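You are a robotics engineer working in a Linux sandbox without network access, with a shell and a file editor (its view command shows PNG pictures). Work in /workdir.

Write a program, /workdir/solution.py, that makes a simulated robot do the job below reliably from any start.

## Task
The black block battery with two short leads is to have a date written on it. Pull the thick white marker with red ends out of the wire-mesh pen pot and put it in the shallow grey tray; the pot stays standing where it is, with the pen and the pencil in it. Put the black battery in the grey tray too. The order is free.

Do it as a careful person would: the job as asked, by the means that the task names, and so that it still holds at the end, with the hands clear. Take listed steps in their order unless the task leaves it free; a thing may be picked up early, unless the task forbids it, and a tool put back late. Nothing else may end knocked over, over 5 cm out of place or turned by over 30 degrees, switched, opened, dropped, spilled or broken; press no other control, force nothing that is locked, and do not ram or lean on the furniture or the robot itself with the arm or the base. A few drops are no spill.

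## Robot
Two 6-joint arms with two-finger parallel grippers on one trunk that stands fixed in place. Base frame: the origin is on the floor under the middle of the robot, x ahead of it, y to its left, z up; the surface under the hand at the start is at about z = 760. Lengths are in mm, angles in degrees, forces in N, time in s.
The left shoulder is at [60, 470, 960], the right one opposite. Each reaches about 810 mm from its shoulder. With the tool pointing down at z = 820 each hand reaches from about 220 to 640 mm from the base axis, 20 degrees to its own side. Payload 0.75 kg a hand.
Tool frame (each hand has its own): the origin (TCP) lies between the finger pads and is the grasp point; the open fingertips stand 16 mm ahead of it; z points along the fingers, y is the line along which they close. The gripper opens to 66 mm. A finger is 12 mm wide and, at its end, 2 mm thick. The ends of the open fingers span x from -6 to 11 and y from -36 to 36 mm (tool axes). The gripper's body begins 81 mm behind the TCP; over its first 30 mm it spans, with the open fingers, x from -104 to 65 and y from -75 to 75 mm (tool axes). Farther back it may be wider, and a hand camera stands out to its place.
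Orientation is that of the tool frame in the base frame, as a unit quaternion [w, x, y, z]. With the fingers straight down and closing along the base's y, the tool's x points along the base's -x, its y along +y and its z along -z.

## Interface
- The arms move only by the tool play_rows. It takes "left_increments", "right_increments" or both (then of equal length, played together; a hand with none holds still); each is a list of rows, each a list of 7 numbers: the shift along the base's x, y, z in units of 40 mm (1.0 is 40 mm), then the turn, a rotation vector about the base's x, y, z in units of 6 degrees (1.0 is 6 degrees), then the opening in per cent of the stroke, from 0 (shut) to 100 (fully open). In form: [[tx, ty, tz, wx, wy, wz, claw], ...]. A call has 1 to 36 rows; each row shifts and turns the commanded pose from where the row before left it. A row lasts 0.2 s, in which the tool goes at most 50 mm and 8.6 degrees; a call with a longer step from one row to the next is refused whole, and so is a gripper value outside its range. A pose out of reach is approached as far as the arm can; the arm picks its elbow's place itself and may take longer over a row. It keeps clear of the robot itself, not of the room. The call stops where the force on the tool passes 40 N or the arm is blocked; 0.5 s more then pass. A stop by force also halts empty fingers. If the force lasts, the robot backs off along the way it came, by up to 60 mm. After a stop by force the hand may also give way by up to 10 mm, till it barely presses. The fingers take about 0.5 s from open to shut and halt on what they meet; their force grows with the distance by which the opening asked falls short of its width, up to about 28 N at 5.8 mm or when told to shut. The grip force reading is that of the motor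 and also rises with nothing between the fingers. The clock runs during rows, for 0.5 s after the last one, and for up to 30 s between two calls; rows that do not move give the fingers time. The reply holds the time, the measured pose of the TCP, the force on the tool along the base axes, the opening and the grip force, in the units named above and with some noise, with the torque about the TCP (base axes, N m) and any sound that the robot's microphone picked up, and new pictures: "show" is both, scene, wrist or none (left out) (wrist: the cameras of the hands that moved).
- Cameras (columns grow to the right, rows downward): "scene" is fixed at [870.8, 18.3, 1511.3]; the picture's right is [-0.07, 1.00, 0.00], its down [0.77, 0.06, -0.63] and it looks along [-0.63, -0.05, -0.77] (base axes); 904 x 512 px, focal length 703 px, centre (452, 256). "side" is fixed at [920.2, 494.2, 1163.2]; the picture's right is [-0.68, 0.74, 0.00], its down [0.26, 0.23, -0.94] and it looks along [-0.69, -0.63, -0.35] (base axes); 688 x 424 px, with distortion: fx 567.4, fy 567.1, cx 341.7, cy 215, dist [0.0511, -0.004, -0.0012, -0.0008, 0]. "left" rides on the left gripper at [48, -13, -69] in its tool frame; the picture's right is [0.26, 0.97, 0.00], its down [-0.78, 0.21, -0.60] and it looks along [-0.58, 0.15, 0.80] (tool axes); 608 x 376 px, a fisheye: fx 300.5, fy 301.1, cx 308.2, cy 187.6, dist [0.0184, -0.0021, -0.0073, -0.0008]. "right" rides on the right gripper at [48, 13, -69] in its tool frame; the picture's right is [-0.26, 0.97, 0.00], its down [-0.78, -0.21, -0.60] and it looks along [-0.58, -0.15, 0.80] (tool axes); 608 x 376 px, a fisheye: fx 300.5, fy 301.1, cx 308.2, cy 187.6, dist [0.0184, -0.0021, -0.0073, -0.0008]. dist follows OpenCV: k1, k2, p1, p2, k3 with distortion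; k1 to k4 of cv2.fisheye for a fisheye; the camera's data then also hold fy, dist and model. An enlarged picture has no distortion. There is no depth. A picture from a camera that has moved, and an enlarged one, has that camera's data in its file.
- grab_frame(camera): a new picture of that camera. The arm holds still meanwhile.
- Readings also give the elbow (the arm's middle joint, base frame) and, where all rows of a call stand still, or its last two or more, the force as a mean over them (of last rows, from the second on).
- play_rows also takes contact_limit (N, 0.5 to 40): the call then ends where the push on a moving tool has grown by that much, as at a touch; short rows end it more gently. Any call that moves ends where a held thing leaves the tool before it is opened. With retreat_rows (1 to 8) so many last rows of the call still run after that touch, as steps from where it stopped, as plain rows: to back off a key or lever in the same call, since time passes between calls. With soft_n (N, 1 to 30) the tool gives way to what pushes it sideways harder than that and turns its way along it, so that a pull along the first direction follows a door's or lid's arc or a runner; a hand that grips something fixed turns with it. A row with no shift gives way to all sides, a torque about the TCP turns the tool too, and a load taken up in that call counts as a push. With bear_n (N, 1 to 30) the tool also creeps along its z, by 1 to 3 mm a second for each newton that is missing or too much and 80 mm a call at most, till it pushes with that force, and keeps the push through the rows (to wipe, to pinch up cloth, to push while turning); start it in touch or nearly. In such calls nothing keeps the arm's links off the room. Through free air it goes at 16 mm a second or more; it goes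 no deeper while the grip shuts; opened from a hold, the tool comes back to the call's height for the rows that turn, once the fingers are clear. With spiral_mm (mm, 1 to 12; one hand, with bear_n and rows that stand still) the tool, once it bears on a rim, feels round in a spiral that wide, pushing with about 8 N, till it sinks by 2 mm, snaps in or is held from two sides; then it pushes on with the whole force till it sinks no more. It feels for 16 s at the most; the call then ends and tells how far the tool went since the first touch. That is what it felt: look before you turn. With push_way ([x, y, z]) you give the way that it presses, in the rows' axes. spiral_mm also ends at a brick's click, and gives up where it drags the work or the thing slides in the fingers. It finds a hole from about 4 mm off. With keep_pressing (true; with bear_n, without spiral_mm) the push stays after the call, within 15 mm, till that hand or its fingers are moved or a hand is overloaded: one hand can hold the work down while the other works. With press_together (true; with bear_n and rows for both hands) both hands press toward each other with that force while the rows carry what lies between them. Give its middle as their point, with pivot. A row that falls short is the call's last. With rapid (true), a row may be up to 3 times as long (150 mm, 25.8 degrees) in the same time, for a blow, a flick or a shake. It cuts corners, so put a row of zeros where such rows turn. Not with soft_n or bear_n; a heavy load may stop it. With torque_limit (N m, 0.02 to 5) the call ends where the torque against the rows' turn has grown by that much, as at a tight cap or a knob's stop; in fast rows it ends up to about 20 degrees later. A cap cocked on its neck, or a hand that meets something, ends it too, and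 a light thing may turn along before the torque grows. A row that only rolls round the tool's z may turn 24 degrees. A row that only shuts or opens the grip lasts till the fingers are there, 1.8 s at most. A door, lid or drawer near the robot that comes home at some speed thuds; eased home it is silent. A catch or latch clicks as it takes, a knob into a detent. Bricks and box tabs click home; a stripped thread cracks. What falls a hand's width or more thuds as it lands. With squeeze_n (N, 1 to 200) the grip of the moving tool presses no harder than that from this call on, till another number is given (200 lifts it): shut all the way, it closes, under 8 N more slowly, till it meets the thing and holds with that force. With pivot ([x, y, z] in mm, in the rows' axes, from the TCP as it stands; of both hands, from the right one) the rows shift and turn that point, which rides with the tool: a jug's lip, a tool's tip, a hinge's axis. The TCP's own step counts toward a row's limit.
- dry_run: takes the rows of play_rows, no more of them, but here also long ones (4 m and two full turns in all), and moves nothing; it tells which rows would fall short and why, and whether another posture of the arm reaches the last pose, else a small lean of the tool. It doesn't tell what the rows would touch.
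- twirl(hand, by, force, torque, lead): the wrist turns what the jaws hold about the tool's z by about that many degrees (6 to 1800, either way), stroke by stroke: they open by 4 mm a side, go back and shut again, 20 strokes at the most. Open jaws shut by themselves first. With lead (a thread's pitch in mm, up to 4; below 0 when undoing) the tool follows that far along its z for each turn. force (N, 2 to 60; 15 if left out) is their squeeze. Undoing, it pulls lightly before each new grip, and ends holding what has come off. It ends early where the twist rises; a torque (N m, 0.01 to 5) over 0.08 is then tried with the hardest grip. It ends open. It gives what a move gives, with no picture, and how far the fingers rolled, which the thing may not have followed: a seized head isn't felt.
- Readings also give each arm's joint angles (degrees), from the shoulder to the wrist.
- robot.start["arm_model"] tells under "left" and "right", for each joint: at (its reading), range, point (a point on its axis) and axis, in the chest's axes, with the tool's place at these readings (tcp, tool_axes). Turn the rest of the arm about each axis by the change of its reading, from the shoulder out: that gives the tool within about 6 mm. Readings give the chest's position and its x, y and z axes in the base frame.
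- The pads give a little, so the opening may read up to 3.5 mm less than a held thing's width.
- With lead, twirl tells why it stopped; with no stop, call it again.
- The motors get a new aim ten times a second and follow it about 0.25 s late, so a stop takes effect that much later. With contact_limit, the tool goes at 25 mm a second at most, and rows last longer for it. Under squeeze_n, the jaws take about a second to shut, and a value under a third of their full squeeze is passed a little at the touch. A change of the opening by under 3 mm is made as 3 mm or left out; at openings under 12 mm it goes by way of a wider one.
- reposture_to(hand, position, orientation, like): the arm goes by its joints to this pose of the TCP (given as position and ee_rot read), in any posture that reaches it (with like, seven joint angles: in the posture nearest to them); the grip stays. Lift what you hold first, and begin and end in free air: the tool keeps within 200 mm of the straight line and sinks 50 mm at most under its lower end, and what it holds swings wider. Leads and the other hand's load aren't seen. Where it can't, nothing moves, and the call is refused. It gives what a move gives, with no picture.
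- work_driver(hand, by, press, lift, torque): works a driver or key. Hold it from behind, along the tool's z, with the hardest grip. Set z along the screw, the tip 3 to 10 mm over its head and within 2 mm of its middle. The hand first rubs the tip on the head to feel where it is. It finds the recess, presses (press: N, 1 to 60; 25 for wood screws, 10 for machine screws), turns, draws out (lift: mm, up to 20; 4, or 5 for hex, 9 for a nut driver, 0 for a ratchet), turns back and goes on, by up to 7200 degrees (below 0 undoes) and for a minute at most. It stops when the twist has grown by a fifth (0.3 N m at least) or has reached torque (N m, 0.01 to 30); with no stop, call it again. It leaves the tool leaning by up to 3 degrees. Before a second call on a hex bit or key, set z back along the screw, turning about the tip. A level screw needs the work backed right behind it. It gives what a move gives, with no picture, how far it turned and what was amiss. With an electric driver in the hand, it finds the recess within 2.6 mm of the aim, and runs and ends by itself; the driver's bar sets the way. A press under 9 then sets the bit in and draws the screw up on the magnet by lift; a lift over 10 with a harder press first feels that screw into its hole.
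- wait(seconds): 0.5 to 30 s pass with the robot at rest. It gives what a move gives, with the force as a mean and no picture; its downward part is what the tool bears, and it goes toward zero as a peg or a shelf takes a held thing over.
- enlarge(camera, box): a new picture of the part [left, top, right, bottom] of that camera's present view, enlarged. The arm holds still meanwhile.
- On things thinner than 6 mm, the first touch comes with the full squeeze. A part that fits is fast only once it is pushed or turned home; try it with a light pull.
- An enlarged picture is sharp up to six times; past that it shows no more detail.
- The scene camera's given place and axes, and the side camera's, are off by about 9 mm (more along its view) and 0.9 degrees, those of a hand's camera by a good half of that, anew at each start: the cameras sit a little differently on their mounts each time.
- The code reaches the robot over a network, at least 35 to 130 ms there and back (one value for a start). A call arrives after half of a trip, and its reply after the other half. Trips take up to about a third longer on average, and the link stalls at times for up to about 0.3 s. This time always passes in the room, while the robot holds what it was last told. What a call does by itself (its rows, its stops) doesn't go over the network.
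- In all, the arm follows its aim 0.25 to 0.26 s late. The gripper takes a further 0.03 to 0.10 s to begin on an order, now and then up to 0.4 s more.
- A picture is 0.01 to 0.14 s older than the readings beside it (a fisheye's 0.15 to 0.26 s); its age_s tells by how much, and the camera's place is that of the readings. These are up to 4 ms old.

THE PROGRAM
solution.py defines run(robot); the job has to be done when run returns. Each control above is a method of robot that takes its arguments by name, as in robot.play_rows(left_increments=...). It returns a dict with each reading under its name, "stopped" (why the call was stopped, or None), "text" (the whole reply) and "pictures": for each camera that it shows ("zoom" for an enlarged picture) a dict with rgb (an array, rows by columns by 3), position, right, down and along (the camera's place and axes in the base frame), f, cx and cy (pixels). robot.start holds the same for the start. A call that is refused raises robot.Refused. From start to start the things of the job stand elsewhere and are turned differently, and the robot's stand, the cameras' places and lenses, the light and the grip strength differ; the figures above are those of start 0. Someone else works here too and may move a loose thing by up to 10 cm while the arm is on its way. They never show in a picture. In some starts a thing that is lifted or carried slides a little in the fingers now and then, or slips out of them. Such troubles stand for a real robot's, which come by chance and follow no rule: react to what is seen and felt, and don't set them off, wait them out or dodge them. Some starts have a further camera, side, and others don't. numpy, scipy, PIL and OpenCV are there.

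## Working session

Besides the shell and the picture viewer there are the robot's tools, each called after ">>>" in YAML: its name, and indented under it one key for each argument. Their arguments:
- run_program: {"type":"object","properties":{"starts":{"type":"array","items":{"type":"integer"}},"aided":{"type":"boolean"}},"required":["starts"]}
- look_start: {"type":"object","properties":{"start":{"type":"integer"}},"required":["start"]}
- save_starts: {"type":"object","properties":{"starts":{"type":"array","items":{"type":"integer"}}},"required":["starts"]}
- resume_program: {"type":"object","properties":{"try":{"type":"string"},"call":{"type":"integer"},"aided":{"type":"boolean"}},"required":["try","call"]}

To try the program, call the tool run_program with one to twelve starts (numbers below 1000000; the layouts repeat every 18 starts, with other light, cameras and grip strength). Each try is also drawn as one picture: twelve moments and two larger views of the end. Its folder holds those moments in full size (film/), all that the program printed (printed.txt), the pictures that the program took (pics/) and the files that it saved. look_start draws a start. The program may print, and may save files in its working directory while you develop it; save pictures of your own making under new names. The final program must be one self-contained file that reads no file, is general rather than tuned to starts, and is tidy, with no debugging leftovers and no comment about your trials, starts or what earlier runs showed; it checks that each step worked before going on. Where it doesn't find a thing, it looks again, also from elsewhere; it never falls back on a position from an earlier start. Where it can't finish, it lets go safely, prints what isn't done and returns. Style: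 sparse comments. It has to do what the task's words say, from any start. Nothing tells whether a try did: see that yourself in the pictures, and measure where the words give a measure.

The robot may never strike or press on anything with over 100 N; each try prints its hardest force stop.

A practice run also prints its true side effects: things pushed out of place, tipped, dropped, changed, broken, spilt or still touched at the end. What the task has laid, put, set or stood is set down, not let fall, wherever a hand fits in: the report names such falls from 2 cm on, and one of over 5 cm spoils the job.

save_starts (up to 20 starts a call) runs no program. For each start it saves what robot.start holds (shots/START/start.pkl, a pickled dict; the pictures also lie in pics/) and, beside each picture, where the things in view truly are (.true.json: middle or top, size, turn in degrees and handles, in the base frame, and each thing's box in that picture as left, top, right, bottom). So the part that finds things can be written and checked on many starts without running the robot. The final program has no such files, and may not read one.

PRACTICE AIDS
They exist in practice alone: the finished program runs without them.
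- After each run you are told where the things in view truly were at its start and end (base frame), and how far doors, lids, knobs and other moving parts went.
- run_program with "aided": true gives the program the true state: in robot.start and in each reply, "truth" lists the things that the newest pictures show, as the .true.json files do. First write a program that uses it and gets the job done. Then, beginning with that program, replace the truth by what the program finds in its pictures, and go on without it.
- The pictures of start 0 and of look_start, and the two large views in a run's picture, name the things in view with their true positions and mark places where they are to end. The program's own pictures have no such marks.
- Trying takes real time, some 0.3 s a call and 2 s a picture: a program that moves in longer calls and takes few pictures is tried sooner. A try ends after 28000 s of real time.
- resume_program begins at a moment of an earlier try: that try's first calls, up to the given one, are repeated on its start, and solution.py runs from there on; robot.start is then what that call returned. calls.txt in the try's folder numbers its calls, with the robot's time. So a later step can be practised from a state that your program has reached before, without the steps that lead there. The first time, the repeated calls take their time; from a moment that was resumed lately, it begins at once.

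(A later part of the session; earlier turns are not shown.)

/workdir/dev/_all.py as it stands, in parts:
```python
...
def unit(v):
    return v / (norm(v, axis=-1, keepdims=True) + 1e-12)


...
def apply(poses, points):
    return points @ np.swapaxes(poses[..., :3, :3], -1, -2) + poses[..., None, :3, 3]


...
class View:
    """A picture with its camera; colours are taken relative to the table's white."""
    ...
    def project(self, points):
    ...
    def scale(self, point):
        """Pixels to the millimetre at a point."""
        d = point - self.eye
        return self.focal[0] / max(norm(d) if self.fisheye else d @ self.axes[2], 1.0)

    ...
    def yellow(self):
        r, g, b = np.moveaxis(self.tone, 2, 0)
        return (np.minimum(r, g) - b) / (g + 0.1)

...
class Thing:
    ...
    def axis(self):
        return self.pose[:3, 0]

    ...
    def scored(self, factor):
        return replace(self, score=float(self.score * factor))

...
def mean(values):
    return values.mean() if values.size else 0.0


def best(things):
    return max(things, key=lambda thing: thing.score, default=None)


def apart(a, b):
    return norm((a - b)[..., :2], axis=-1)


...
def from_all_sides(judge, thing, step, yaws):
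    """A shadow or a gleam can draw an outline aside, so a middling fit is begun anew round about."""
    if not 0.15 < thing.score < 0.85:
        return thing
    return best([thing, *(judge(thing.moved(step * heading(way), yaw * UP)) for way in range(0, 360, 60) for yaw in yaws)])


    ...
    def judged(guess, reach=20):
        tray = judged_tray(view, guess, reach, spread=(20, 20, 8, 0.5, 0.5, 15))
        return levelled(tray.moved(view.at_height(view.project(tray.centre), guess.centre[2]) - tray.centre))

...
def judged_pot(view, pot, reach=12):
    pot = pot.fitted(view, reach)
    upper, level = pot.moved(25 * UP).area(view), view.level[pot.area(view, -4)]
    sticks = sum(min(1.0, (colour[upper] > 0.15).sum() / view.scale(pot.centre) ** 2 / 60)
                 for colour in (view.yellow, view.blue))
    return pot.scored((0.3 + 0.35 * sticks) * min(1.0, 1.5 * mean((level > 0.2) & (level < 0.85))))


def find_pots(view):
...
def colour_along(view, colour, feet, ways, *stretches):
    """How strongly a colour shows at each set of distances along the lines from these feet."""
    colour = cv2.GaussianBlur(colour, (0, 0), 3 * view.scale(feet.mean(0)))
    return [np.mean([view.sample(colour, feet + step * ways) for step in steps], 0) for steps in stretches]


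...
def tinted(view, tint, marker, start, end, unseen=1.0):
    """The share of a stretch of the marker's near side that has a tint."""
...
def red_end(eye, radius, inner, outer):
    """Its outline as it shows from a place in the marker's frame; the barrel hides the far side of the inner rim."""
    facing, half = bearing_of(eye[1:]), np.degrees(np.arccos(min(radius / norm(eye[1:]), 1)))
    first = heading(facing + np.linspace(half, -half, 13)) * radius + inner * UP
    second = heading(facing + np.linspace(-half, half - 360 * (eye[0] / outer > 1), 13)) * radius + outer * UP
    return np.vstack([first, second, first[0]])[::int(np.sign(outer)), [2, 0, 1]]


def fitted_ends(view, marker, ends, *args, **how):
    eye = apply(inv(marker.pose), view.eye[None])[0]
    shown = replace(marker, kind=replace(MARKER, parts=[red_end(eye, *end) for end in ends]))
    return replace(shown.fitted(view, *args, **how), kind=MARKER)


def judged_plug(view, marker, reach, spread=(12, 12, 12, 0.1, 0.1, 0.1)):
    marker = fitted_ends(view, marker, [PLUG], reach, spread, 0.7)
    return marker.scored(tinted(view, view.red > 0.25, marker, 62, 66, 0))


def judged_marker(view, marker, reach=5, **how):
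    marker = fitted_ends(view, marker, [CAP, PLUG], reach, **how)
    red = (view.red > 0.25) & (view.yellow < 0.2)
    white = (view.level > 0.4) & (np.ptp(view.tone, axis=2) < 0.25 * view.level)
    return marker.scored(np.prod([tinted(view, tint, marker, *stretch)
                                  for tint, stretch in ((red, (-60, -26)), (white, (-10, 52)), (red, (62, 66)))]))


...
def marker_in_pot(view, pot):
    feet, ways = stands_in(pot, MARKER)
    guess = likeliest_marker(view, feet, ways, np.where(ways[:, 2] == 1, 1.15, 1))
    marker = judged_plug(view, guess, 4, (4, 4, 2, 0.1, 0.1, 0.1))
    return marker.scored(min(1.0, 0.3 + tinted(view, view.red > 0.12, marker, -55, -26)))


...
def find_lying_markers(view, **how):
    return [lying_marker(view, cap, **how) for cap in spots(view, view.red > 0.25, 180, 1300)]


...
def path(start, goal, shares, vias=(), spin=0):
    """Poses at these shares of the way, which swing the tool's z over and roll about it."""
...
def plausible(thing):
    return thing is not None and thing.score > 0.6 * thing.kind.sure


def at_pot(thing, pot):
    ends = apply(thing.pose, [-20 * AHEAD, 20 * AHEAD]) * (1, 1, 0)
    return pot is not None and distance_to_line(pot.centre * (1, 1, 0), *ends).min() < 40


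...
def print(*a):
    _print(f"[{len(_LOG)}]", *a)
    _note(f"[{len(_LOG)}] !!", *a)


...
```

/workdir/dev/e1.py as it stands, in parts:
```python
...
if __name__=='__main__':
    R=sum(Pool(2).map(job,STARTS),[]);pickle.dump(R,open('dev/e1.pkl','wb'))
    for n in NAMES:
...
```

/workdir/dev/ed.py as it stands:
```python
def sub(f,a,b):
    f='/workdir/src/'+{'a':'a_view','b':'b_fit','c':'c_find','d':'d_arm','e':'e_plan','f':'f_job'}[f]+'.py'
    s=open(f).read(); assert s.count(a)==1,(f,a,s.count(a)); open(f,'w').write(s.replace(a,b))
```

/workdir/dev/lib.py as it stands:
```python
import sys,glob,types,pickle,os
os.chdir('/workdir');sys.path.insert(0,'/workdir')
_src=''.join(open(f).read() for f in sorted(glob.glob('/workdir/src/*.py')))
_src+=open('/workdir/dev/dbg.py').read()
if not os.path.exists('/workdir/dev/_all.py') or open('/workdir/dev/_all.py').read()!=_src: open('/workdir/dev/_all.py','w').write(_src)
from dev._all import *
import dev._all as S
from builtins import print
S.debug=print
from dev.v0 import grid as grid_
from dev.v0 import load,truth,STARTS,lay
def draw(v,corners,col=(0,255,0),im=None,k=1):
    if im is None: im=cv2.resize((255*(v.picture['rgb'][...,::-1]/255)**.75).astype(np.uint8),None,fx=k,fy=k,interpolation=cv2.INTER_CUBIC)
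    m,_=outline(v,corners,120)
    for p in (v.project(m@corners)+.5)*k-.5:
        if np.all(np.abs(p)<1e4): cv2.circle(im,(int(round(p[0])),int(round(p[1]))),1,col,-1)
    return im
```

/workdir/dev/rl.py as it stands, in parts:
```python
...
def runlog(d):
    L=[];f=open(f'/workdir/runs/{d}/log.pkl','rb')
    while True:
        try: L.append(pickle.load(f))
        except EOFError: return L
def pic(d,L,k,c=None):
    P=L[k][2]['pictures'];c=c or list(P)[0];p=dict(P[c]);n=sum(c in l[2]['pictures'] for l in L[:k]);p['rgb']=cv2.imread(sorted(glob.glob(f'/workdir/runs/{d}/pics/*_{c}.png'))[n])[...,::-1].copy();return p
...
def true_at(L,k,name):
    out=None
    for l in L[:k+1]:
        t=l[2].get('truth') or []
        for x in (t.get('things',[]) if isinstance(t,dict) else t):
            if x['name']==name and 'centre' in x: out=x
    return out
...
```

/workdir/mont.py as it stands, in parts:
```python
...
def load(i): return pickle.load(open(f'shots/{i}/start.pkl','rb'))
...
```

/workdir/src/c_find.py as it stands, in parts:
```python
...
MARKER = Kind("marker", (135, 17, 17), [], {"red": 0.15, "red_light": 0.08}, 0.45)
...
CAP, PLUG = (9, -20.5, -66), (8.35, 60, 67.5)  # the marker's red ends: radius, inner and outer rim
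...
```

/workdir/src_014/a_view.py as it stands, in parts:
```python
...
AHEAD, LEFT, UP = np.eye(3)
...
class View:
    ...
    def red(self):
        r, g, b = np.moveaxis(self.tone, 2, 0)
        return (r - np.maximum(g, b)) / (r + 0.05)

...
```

View /workdir/v/t.png

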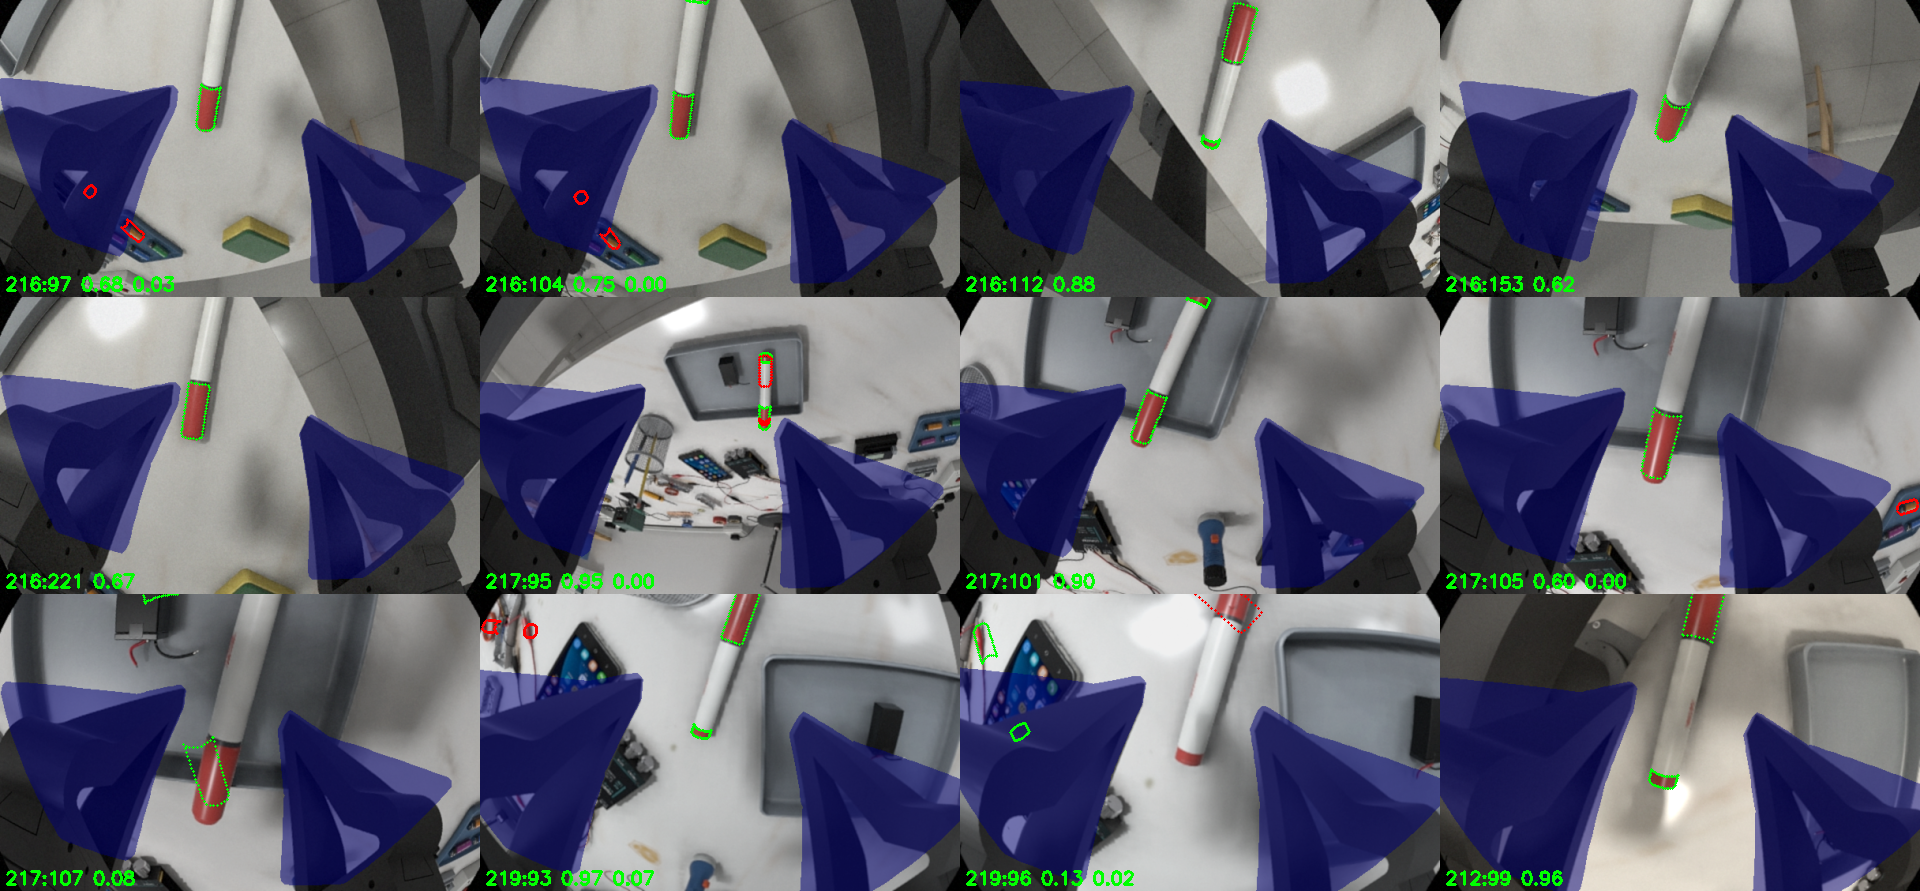

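```bash
cd /workdir && cat dev/mf.py dev/e9.py; OMP_NUM_THREADS=1 timeout 550 python dev/e1.py mark lying
```

```text
# caches fixed-camera frames of runs
from rl import *
os.makedirs('dev/fc',exist_ok=True)
for d in sorted(os.listdir('runs')):
    if d<'014' or not os.path.exists(f'runs/{d}/log.pkl') or os.path.exists(f'dev/fc/{d}.pkl'): continue
    L=runlog(d);seen=set();out=[]
    for k,l in enumerate(L):
        if l[0]=='grab_frame':
            cam=l[1]['camera'];T={n:true_at(L,k,n) for n in ('torch battery','marker pen','pen pot','parts tray')}
            if None in T.values(): continue
            key=(cam,str([np.round(np.array(t['centre'])/15) for t in T.values()]))
            if key in seen: continue
            seen.add(key);out.append(dict(d=d,k=k,cam=cam,picture=pic(d,L,k),T=T))
    pickle.dump(out,open(f'dev/fc/{d}.pkl','wb'))
from e5 import *
from multiprocessing import Pool
cv2.setNumThreads(1)
def job(f):
    out=[]
    for e in pickle.load(open(f,'rb')):
        v=View(e['picture']);T=e['T']['parts tray'];g=find_tray(v);p=best(find_pots(v))
        if g is None: out.append((e['d'],e['k'],e['cam'],0,999,0,None));continue
        err=apart(g.centre,np.array(T['centre']));ye=abs((bearing_of(g.axis)-T['yaw']+90)%180-90)
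        rel=apart(g.centre-p.centre,np.array(T['centre'])-e['T']['pen pot']['centre']) if p and p.score>.5 else 0
        c=v.project(np.array(T['centre'],float));r=int(150*v.scale(g.centre));x,y=c.astype(int)
        im=overlay(v,[g],v.size[0]);K=200/(2*r);im=cv2.warpAffine(im,np.float32([[K,0,-(x-r)*K],[0,K,-(y-r)*K]]),(200,200))
        cv2.putText(im,f"{e['d'][1:3]}_{e['d'][9:]}:{e['k']} {e['cam']} {g.score:.2f}",(1,11),0,.42,(0,0,255),1)
        out.append((e['d'],e['k'],e['cam'],g.score,max(rel,err-25),ye,im))
    return out
if __name__=='__main__':
    R=sum(Pool(2).map(job,sorted(glob.glob('dev/fc/*.pkl'))),[])
    for cam in('scene','side'):
        r=[x for x in R if x[2]==cam];a=np.array([x[3:6] for x in r]);print(cam,len(r),np.percentile(a[:,0],[0,2,10,25,50]).round(2),np.percentile(a[:,1],[50,90,98,100]).round(),np.percentile(a[:,2],[50,90,98,100]).round(),'bad',((a[:,1]>18)|(a[:,2]>6)).sum())
    B=[x for x in sorted(R,key=lambda x:x[3]-.3*(x[4]>18 or x[5]>6)) if x[6] is not None];u={}
    for x in B: u.setdefault((x[0][9:],x[2]),x)
    sheet([x[6] for x in list(u.values())[:16]],'v/t.png',8)
mark scene good [0.   0.37 0.74 1.   1.   1.   1.  ] bad [0. 0. 0. 0.] err [11.67 22.02 35.76] yaw [ 0.    0.   30.22] t [0.19 0.23]
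    [(6, 0.26, 0.0, 16), (36, 0.0, 0.0, 0), (86, 0.26, 0.0, 30)]
mark side good [0.   0.   0.76 1.   1.   1.   1.  ] bad [0. 0. 0. 0.] err [12.84 24.46 62.54] yaw [0.   0.01 4.4 ] t [0.2  0.25]
    [(33, 0.0, 0.0, 0), (41, 0.0, 0.0, 0), (76, 0.0, 0.0, 0), (92, 0.0, 0.0, 0), (500001, 0.0, 0.0, 0)]
lying scene good [0. 0. 0. 0. 0. 0. 0.] bad [0.22 0.36 0.42 0.56] err [nan nan nan] yaw [0. 0. 0.] t [0.18 0.48]
    [(42, 0.0, 0.56, 0)]
lying side good [0.   0.   0.   0.   0.   0.   0.02] bad [0.06 0.24 0.36 0.42] err [23.6  34.87 37.69] yaw [0. 0. 0.] t [0.19 0.38]
    []
numpy/lib/_nanfunctions_impl.py:1406: RuntimeWarning: All-NaN slice encountered
  return _nanquantile_unchecked(
```

```bash
cd /workdir && cat > dev/t9.py <<'EOF'
from rl import *
R=pickle.load(open('dev/e1.pkl','rb'))
bad=sorted([x for x in R if x[2]=='lying'],key=lambda x:-x[4])[:12]
good=sorted([x for x in R if x[2]=='mark' and x[9] is not None],key=lambda x:x[3])[:12]
ims=[]
for x,P in [(x,x[10]) for x in bad]+[(x,x[9]) for x in good]:
    v=View(load(x[0])['pictures'][x[1]]);t=Thing(MARKER,P);c=v.project(t.centre);r=int(90*v.scale(t.centre));K=300/(2*r)
    im=np.uint8(255*np.clip(v.picture['rgb']/v.white.mean()*.8,0,1)**.8)[...,::-1].copy()
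    im=cv2.warpAffine(im,np.float32([[K,0,-(c[0]-r)*K],[0,K,-(c[1]-r)*K]]),(300,300),flags=cv2.INTER_CUBIC)
    for e in (CAP,PLUG):
        q=apply(t.pose,red_end(apply(inv(t.pose),v.eye[None])[0],*e))
        for p in (v.project(q)-c+r)*K: cv2.circle(im,tuple(p.round().astype(int)),1,(0,255,0),-1)
    cv2.putText(im,f"{x[0]} {x[1]} {x[2]} {max(x[3:5]):.2f}",(1,14),0,.5,(255,0,0),2);ims.append(im)
cv2.imwrite('v/t.png',np.vstack([np.hstack(ims[i:i+6]) for i in range(0,24,6)]))
EOF
cd dev && python t9.py
```

```text
(no output)
```

View /workdir/v/t.png

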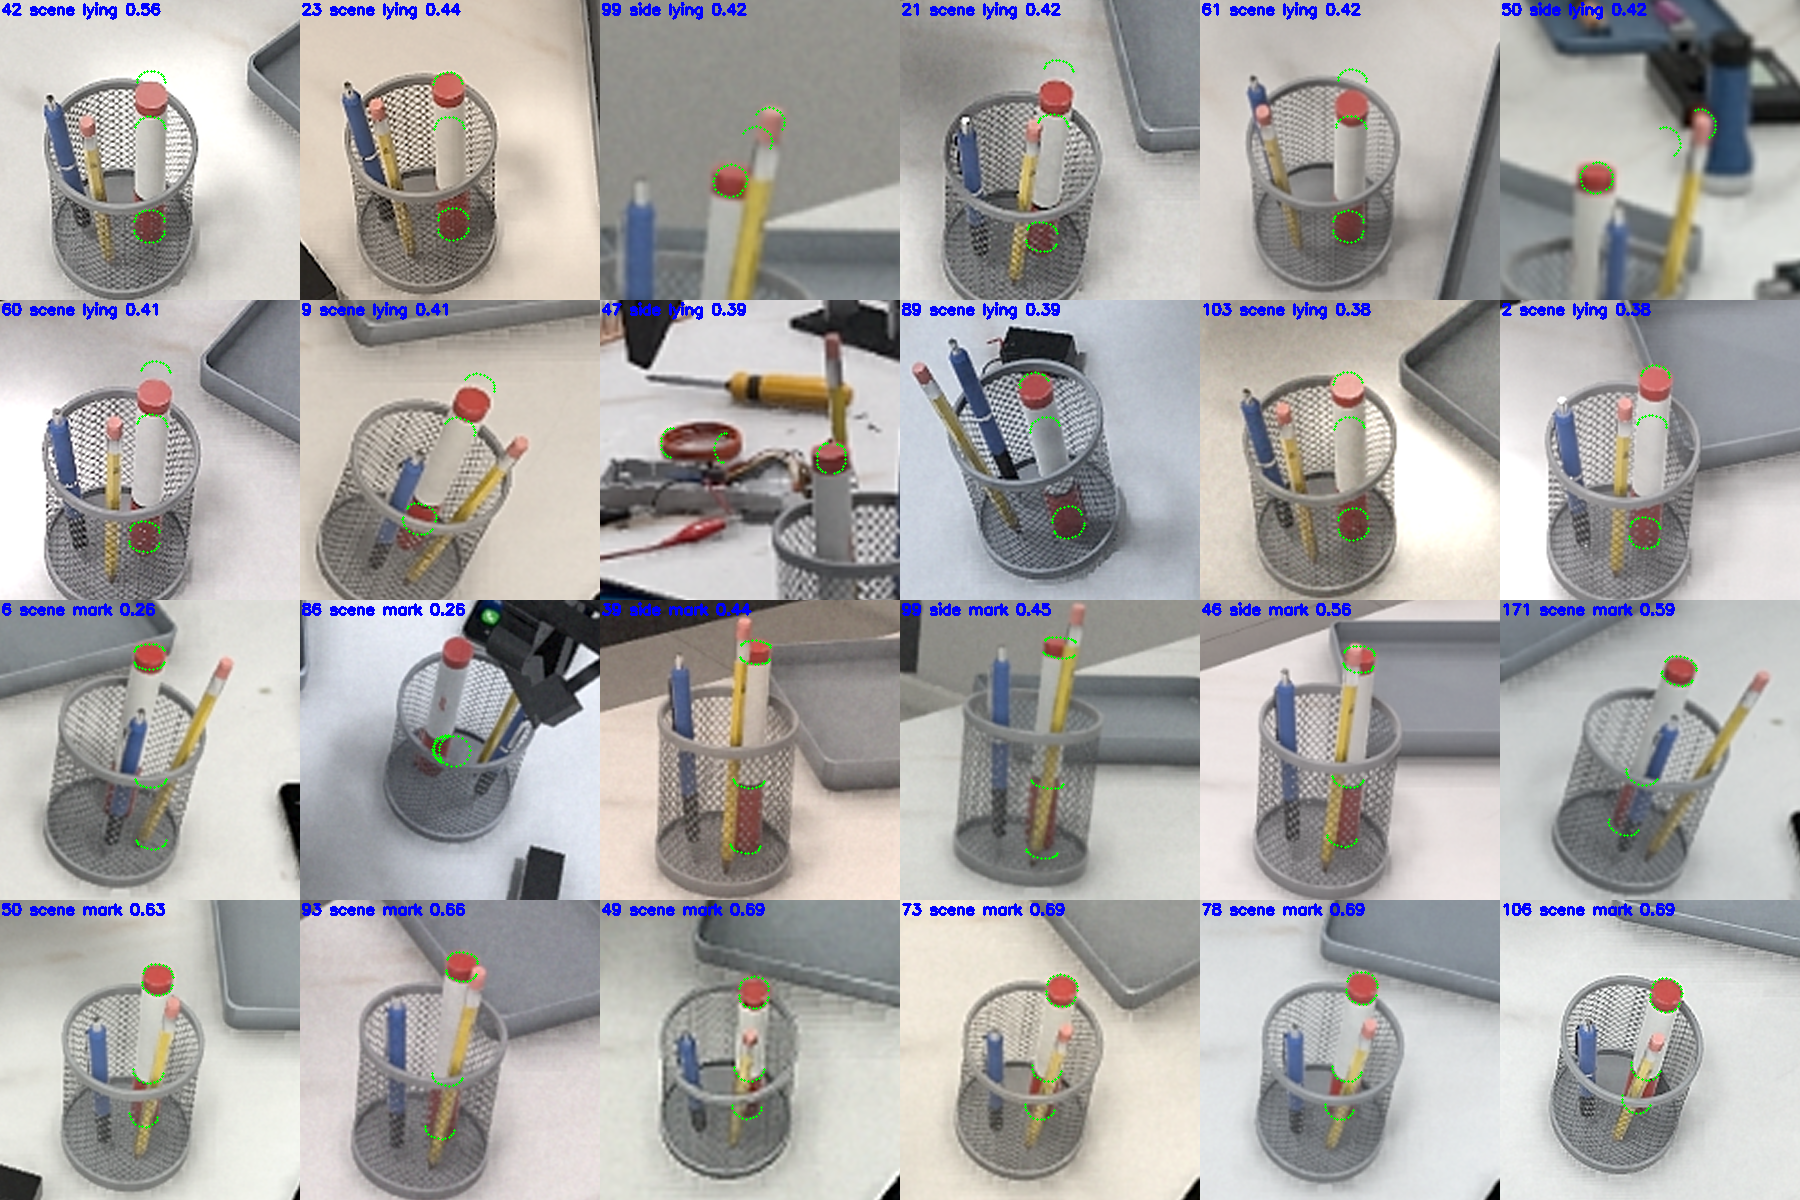

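```bash
cd /workdir/dev && cat > e_.py <<'EOF'
from ed import sub
sub('c','odds * cap * np.sqrt(plug + 1e-3) * (1 - rest)','odds * np.sqrt(cap * plug + 1e-4) * (1 - rest)')
sub('c','(9, -20.5, -66)','(9, -20.5, -66.5)')
sub('c','"red_light": 0.08}, 0.45)','"red_light": 0.08}, 0.55)')
EOF
python e_.py; cd ..; OMP_NUM_THREADS=1 timeout 550 python dev/e1.py mark lying 2>/dev/null; cd dev; python t9.py; OMP_NUM_THREADS=1 python mf.py
```

```text
mark scene good [0.   0.61 0.74 1.   1.   1.   1.  ] bad [0. 0. 0. 0.] err [11.67 21.34 34.18] yaw [ 0.    0.01 15.82] t [0.2  0.25]
    [(6, 0.26, 0.0, 16), (36, 0.0, 0.0, 0)]
mark side good [0.   0.   0.74 1.   1.   1.   1.  ] bad [0. 0. 0. 0.] err [12.85 26.09 64.55] yaw [0.   0.01 7.69] t [0.21 0.25]
    [(33, 0.0, 0.0, 0), (41, 0.0, 0.0, 0), (76, 0.0, 0.0, 0), (92, 0.0, 0.0, 0), (500001, 0.0, 0.0, 0)]
lying scene good [0. 0. 0. 0. 0. 0. 0.] bad [0.23 0.34 0.41 0.58] err [nan nan nan] yaw [0. 0. 0.] t [0.19 0.48]
    [(42, 0.0, 0.58, 0)]
lying side good [0.   0.   0.   0.   0.   0.   0.02] bad [0.07 0.24 0.35 0.42] err [37.76 49.54 52.49] yaw [0. 0. 0.] t [0.2  0.36]
    []
```

View /workdir/v/t.png

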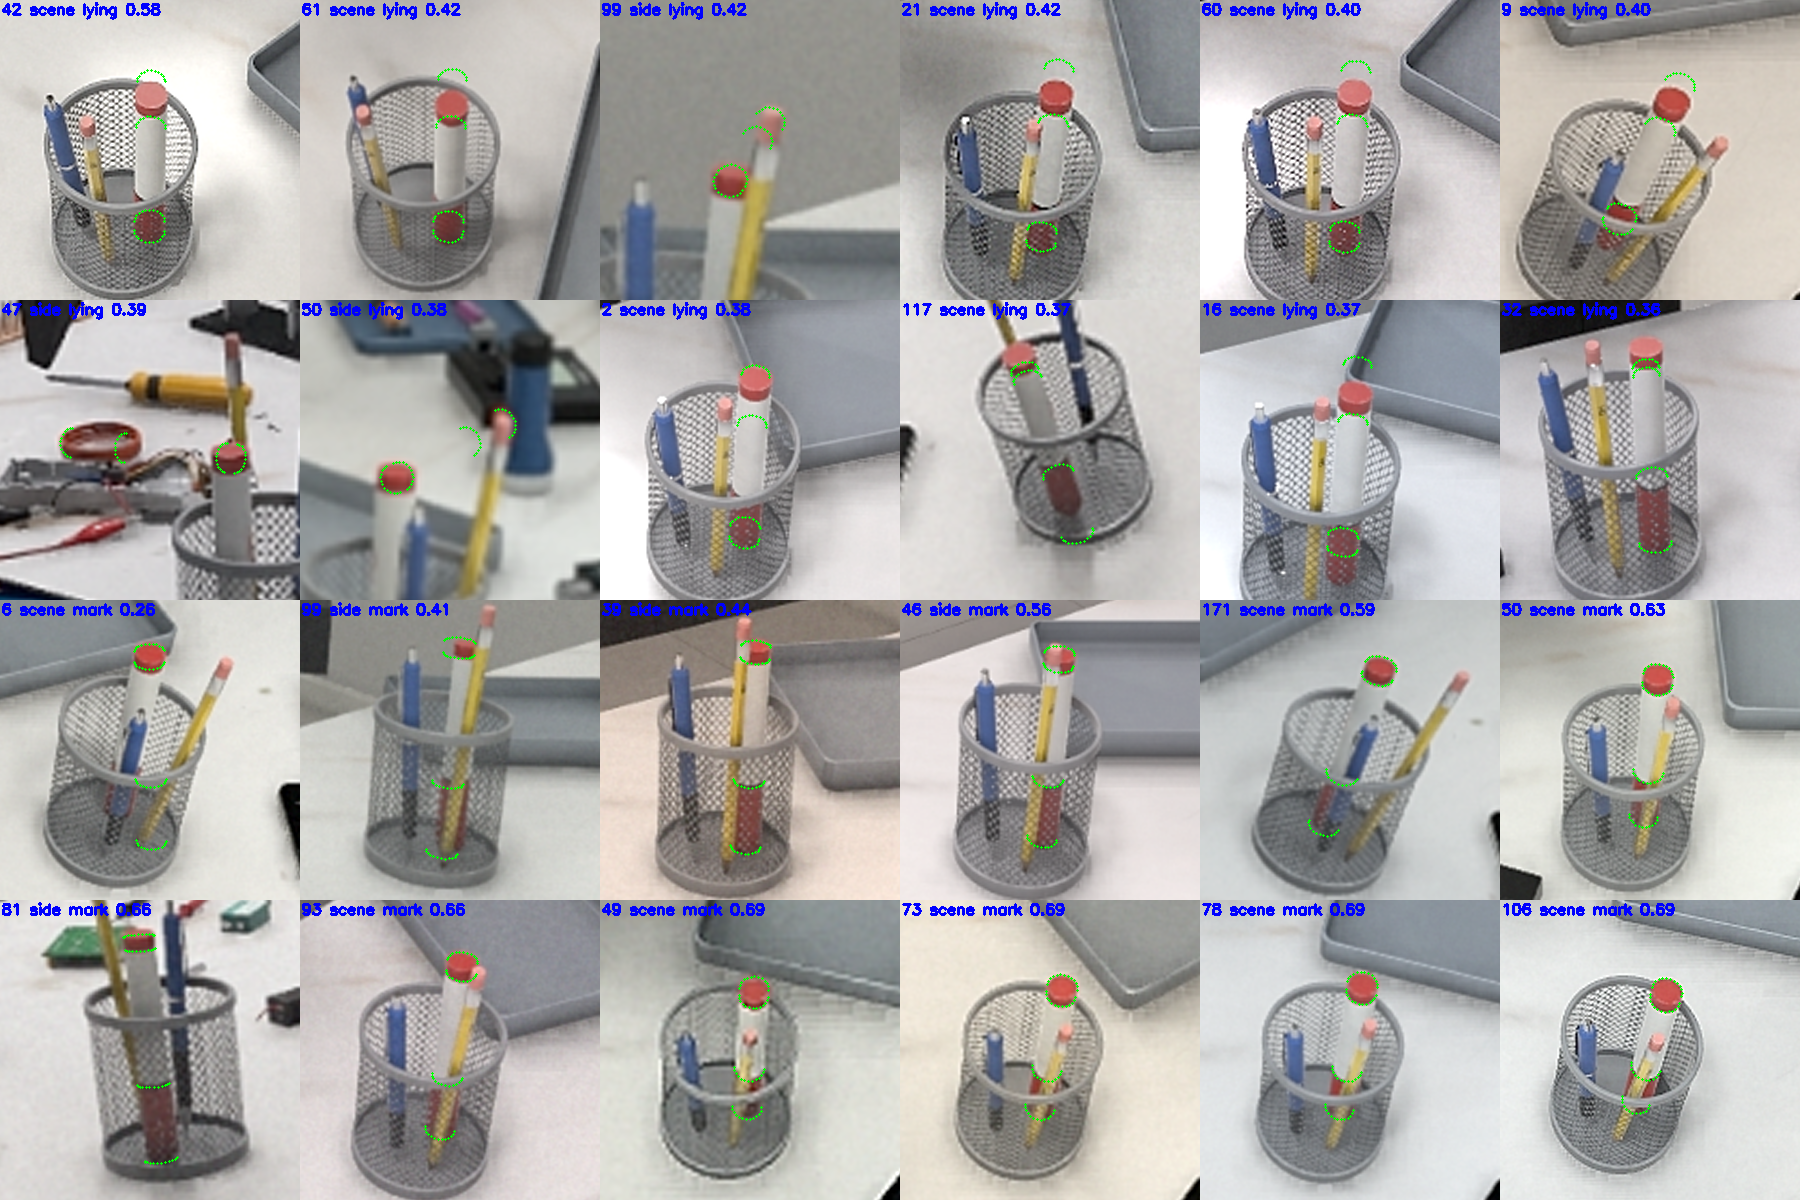

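```bash
cd /workdir/dev && cat > e_.py <<'EOF'
from ed import sub
sub('c','''    cap, plug, rest = colour_along(view, view.red.clip(0, 0.6), near, ways, range(5, 45, 9), (131,), (-14, 60, 85, 112, 147))
''','''    red = (view.red - view.yellow.clip(0)).clip(0, 0.6)
    cap, plug, rest = colour_along(view, red, near, ways, range(5, 45, 9), (131,), (-14, 60, 85, 112, 147))
''')
sub('c','np.sqrt(cap * plug + 1e-4)','np.sqrt((cap + 0.05) * (plug + 1e-3))')
EOF
python e_.py; cat > e11.py <<'EOF'
from rl import *
from multiprocessing import Pool
cv2.setNumThreads(1)
def job(d):
    L=runlog(d);out=[];seen=set()
    for k,l in enumerate(L):
        if l[0]!='grab_frame': continue
        T={n:true_at(L,k,n) for n in ('marker pen','pen pot')}
        if None in T.values(): continue
        m,p=[np.array(T[n]['centre'],float) for n in T];key=(l[1]['camera'],*np.round(m/10))
        if key in seen: continue
        seen.add(key);v=View(pic(d,L,k));pot=best(find_pots(v));inpot=apart(m,p)<45 and m[2]>800
        zs=[]
        for j in range(k+1,min(k+8,len(L))):
            if L[j][0]!='enlarge': break
            zs.append(View(pic(d,L,j),v.white))
        if plausible(pot) and zs and norm(zs[0].project(pot.centre+30*UP)/zs[0].size-.5)<.15:
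            pot=best([pot,judged_pot(zs[0],pot,8)]);g=marker_in_pot(zs[0],pot)
            out.append(('pot',inpot,d,k,key[0],round(g.score,2),round(apart(g.centre-pot.centre,m-p)),round(np.degrees(np.arccos(min(1,g.axis[2])))),T['marker pen'].get('tilt')))
        if not inpot and m[2]<800:
            r=[x for x in find_lying_markers(v) if not at_pot(x,pot)];g=best([x for x in r if apart(x.centre,m)<50]);b=best([x for x in r if apart(x.centre,m)>=50]);z=None
            for near in zs:
                if g and norm(near.project(g.centre)/near.size-.5)<.15 and near.size[0]/near.scale(g.centre)>170: z=judged_marker(near,g,spread=(6,6,4,3,3,4))
            out.append(('lie',True,d,k,key[0],g and round(g.score,2),z and round(z.score,2),b and round(b.score,2),z and round(np.degrees(np.arcsin(z.axis[2])))))
    return out
if __name__=='__main__':
    R=sum(Pool(2).map(job,[d for d in sorted(os.listdir('runs')) if d>=sys.argv[1] and os.path.exists(f'runs/{d}/log.pkl')]),[])
    a=[x for x in R if x[:2]==('pot',True)];print('in pot',len(a),np.percentile([x[5] for x in a],[0,5,10,50]),'err',np.percentile([x[6] for x in a],[50,90,100]));print(*[x[2:] for x in a if x[5]<.7 or x[6]>9 or x[7]>3],sep='\n')
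    a=[x for x in R if x[:2]==('pot',False)];print('empty',len(a));print(*[x[2:6] for x in a if x[5]>.2],sep='\n')
    a=[x for x in R if x[0]=='lie'];print('lying',len(a),np.percentile([x[5] or 0 for x in a],[0,5,10,50]),np.percentile([x[6] for x in a if x[6] is not None],[0,5,10,50]));print(*[x[2:] for x in a if (x[5] or 0)<.5 or (x[6] or 1)<.7 or (x[7] or 0)>.3 or abs(x[8] or 0)>5],sep='\n')
EOF
OMP_NUM_THREADS=1 timeout 570 python e11.py 014 | sed 's/np.float64//g'
```

```text
in pot 50 [0.07   0.4125 0.514  1.    ] err [ 2.5  8.2 13. ]
('015_start36', 3, 'scene', 0.66, 8, 0, 90)
('015_start36', 7, 'side', 0.57, 5, 0, 90)
('015_start69', 3, 'scene', 0.52, 10, 0, 90)
('015_start87', 3, 'scene', 0.53, 10, 0, 90)
('016_start200', 3, 'scene', 0.38, 6, 0, 90)
('016_start207', 3, 'scene', 0.63, 1, 0, 90)
('017_start207', 3, 'scene', 0.69, 1, 0, 90)
('017_start211', 3, 'scene', 0.52, 3, 0, 90)
('017_start212', 3, 'scene', 0.44, 8, 0, 90)
('017_start212', 6, 'side', 0.7, 11, 0, 90)
('018_start212', 3, 'scene', 0.39, 8, 0, 90)
('018_start212', 6, 'side', 0.67, 10, 0, 90)
('018_start212', 57, 'scene', 0.46, 8, 18, 79)
('018_start212', 60, 'side', 0.07, 13, 18, 79)
empty 52

lying 58 [0.     0.4435 0.641  0.94  ] [0.38  0.555 0.728 0.93 ]
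('014_start15', 64, 'scene', None, None, 0.07, None)
('016_start201', 100, 'scene', 0.96, 0.69, 0.02, -1)
('016_start203', 85, 'scene', 0.68, 0.38, 0.02, 3)
('016_start204', 100, 'scene', 0.95, 0.54, 0.12, 1)
('017_start210', 113, 'side', 0.49, None, 0.03, None)
('017_start212', 122, 'side', 0.69, 0.39, 0.07, 0)
('018_start213', 97, 'side', 0.35, 0.72, 0.04, -1)
('018_start216', 128, 'side', None, None, 0.03, None)
('018_start217', 124, 'scene', 0.9, 0.93, None, 9)
('018_start218', 59, 'side', 0.46, None, 0.0, None)
```

```bash
cd /workdir/dev && cat > t10.py <<'EOF'
from rl import *
ims=[]
def crop(v,t,label,R=90):
    c=v.project(t.centre);r=int(R*v.scale(t.centre));K=380/(2*r)
    im=np.uint8(255*np.clip(v.picture['rgb']/v.white.mean()*.8,0,1)**.8)[...,::-1].copy()
    im=cv2.warpAffine(im,np.float32([[K,0,-(c[0]-r)*K],[0,K,-(c[1]-r)*K]]),(380,380),flags=cv2.INTER_AREA)
    for e in (CAP,PLUG):
        q=apply(t.pose,red_end(apply(inv(t.pose),v.eye[None])[0],*e))
        for p in (v.project(q)-c+r)*K: cv2.circle(im,tuple(p.round().astype(int)),1,(0,255,0),-1)
    cv2.putText(im,label,(1,14),0,.5,(255,0,0),2);ims.append(im)
for d,k in [('015_start69',3),('015_start87',3),('016_start200',3),('017_start211',3),('018_start212',3),('018_start212',57),('018_start212',60)]:
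    L=runlog(d);v=View(pic(d,L,k));pot=best(find_pots(v));n=View(pic(d,L,k+1),v.white);pot=best([pot,judged_pot(n,pot,8)]);g=marker_in_pot(n,pot)
    crop(n,g,f"{d[9:]} {g.score:.2f} fit{fitted_ends(n,g,[PLUG],2,(1,1,1,.1,.1,.1)).score:.2f} p{tinted(n,n.red>.25,g,62,66,0):.2f} c{tinted(n,n.red>.12,g,-55,-26):.2f}",65)
for d,k in [('016_start203',85),('016_start204',100),('017_start212',122)]:
    L=runlog(d);v=View(pic(d,L,k));g=best(find_lying_markers(v))
    for j in range(k+1,k+8):
        if L[j][0]!='enlarge': break
        n=View(pic(d,L,j),v.white)
        if norm(n.project(g.centre)/n.size-.5)<.15 and n.size[0]/n.scale(g.centre)>170: z=judged_marker(n,g,spread=(6,6,4,3,3,4));crop(n,z,f"{d[9:]} {z.score:.2f} fit{fitted_ends(n,z,[CAP,PLUG],2,(1,1,1,.1,.1,.1)).score:.2f} p{tinted(n,n.red>.25,z,62,66,0):.2f}",80);break
while len(ims)%5: ims.append(ims[0]*0)
cv2.imwrite('v/t.png',np.vstack([np.hstack(ims[i:i+5]) for i in range(0,len(ims),5)]))
EOF
python t10.py
```

```text
(no output)
```

View /workdir/v/t.png

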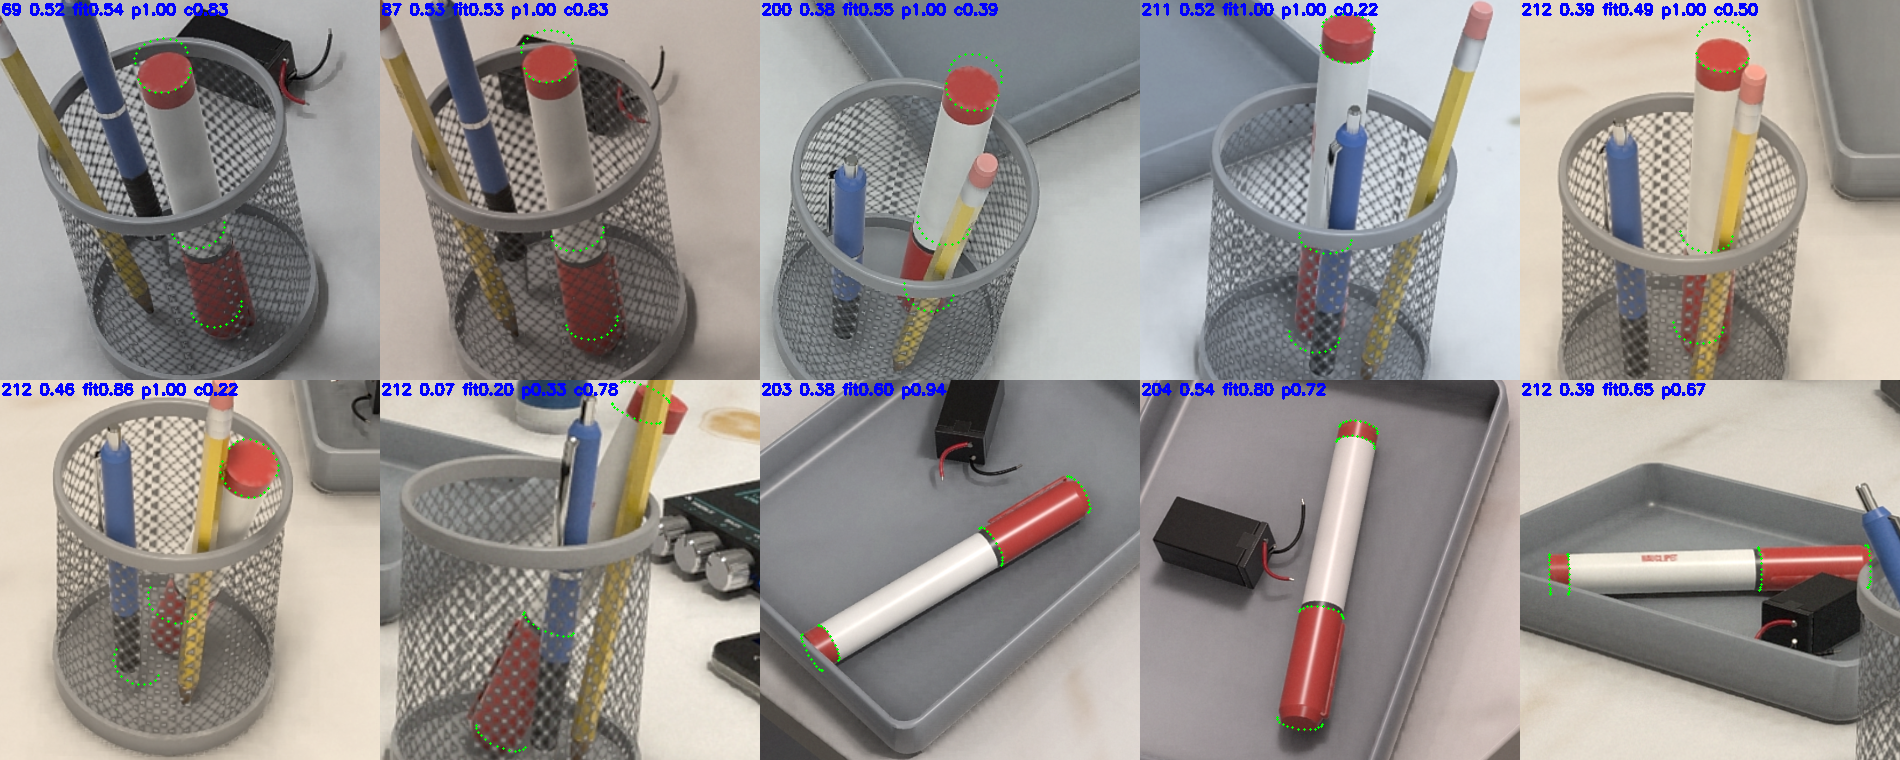

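```bash
cd /workdir/dev && cat > e_.py <<'EOF'
from ed import sub
sub('c','''    near = feet + 7 * unit(np.cross(np.cross(ways, view.eye - feet), ways))
''','''    along = ((view.eye - feet) * ways).sum(1, keepdims=True)
    near = feet + 7 * (along < 131) * unit(view.eye - feet - along * ways)
''')
sub('c','''    """The share of a stretch of the marker's near side that has a tint."""''','''    """How well a stretch of the marker's near side has a tint, from 0 to 1; a gleam may cover some of it."""''')
sub('c','''    return tint[pixels[:, 1], pixels[:, 0]].mean() if len(pixels) else unseen''','''    return min(1.0, tint[pixels[:, 1], pixels[:, 0]].mean() / 0.75) if len(pixels) else unseen''')
sub('c','''    marker = judged_plug(view, guess, 4, (4, 4, 2, 0.1, 0.1, 0.1))
    return marker.scored(min(1.0, 0.3 + tinted(view, view.red > 0.12, marker, -55, -26)))''','''    judged = partial(judged_plug, view, reach=4, spread=(4, 4, 2, 0.1, 0.1, 0.1))
    marker = from_all_sides(judged, judged(guess), 5, (0,))
    return marker.scored(0.6 + 0.4 * tinted(view, view.red > 0.12, marker, -55, -26))''')
sub('c','"red_light": 0.08}, 0.55)','"red_light": 0.08}, 0.5)')
EOF
python e_.py; OMP_NUM_THREADS=1 timeout 400 python e11.py 014 | sed 's/np.float64//g';  python t10.py
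```

```text
in pot 50 [0.26   0.6945 0.72   1.    ] err [ 2.   5.1 11. ]
('015_start36', 3, 'scene', 0.67, 5, 0, 90)
('015_start36', 7, 'side', 0.69, 1, 0, 90)
('018_start212', 57, 'scene', 0.72, 6, 18, 79)
('018_start212', 60, 'side', 0.26, 11, 19, 79)
empty 52
('016_start200', 60, 'scene', 0.28)
('018_start218', 56, 'scene', 0.32)
('018_start218', 59, 'side', 0.23)
lying 58 [0.    0.46  0.718 0.95 ] [0.55  0.693 0.762 0.94 ]
('014_start15', 64, 'scene', None, None, 0.11, None)
('015_start76', 77, 'side', 0.69, None, 0.37, None)
('015_start95', 69, 'side', 0.96, None, 0.57, None)
('016_start201', 100, 'scene', 0.96, 0.69, 0.03, -1)
('016_start203', 85, 'scene', 0.77, 0.55, 0.04, 0)
('017_start212', 122, 'side', 0.73, 0.58, 0.13, 0)
('018_start213', 97, 'side', 0.46, 0.72, 0.13, -1)
('018_start216', 128, 'side', None, None, 0.07, None)
('018_start217', 124, 'scene', 0.9, 0.93, None, 9)
('018_start218', 59, 'side', 0.46, None, 0.0, None)
```

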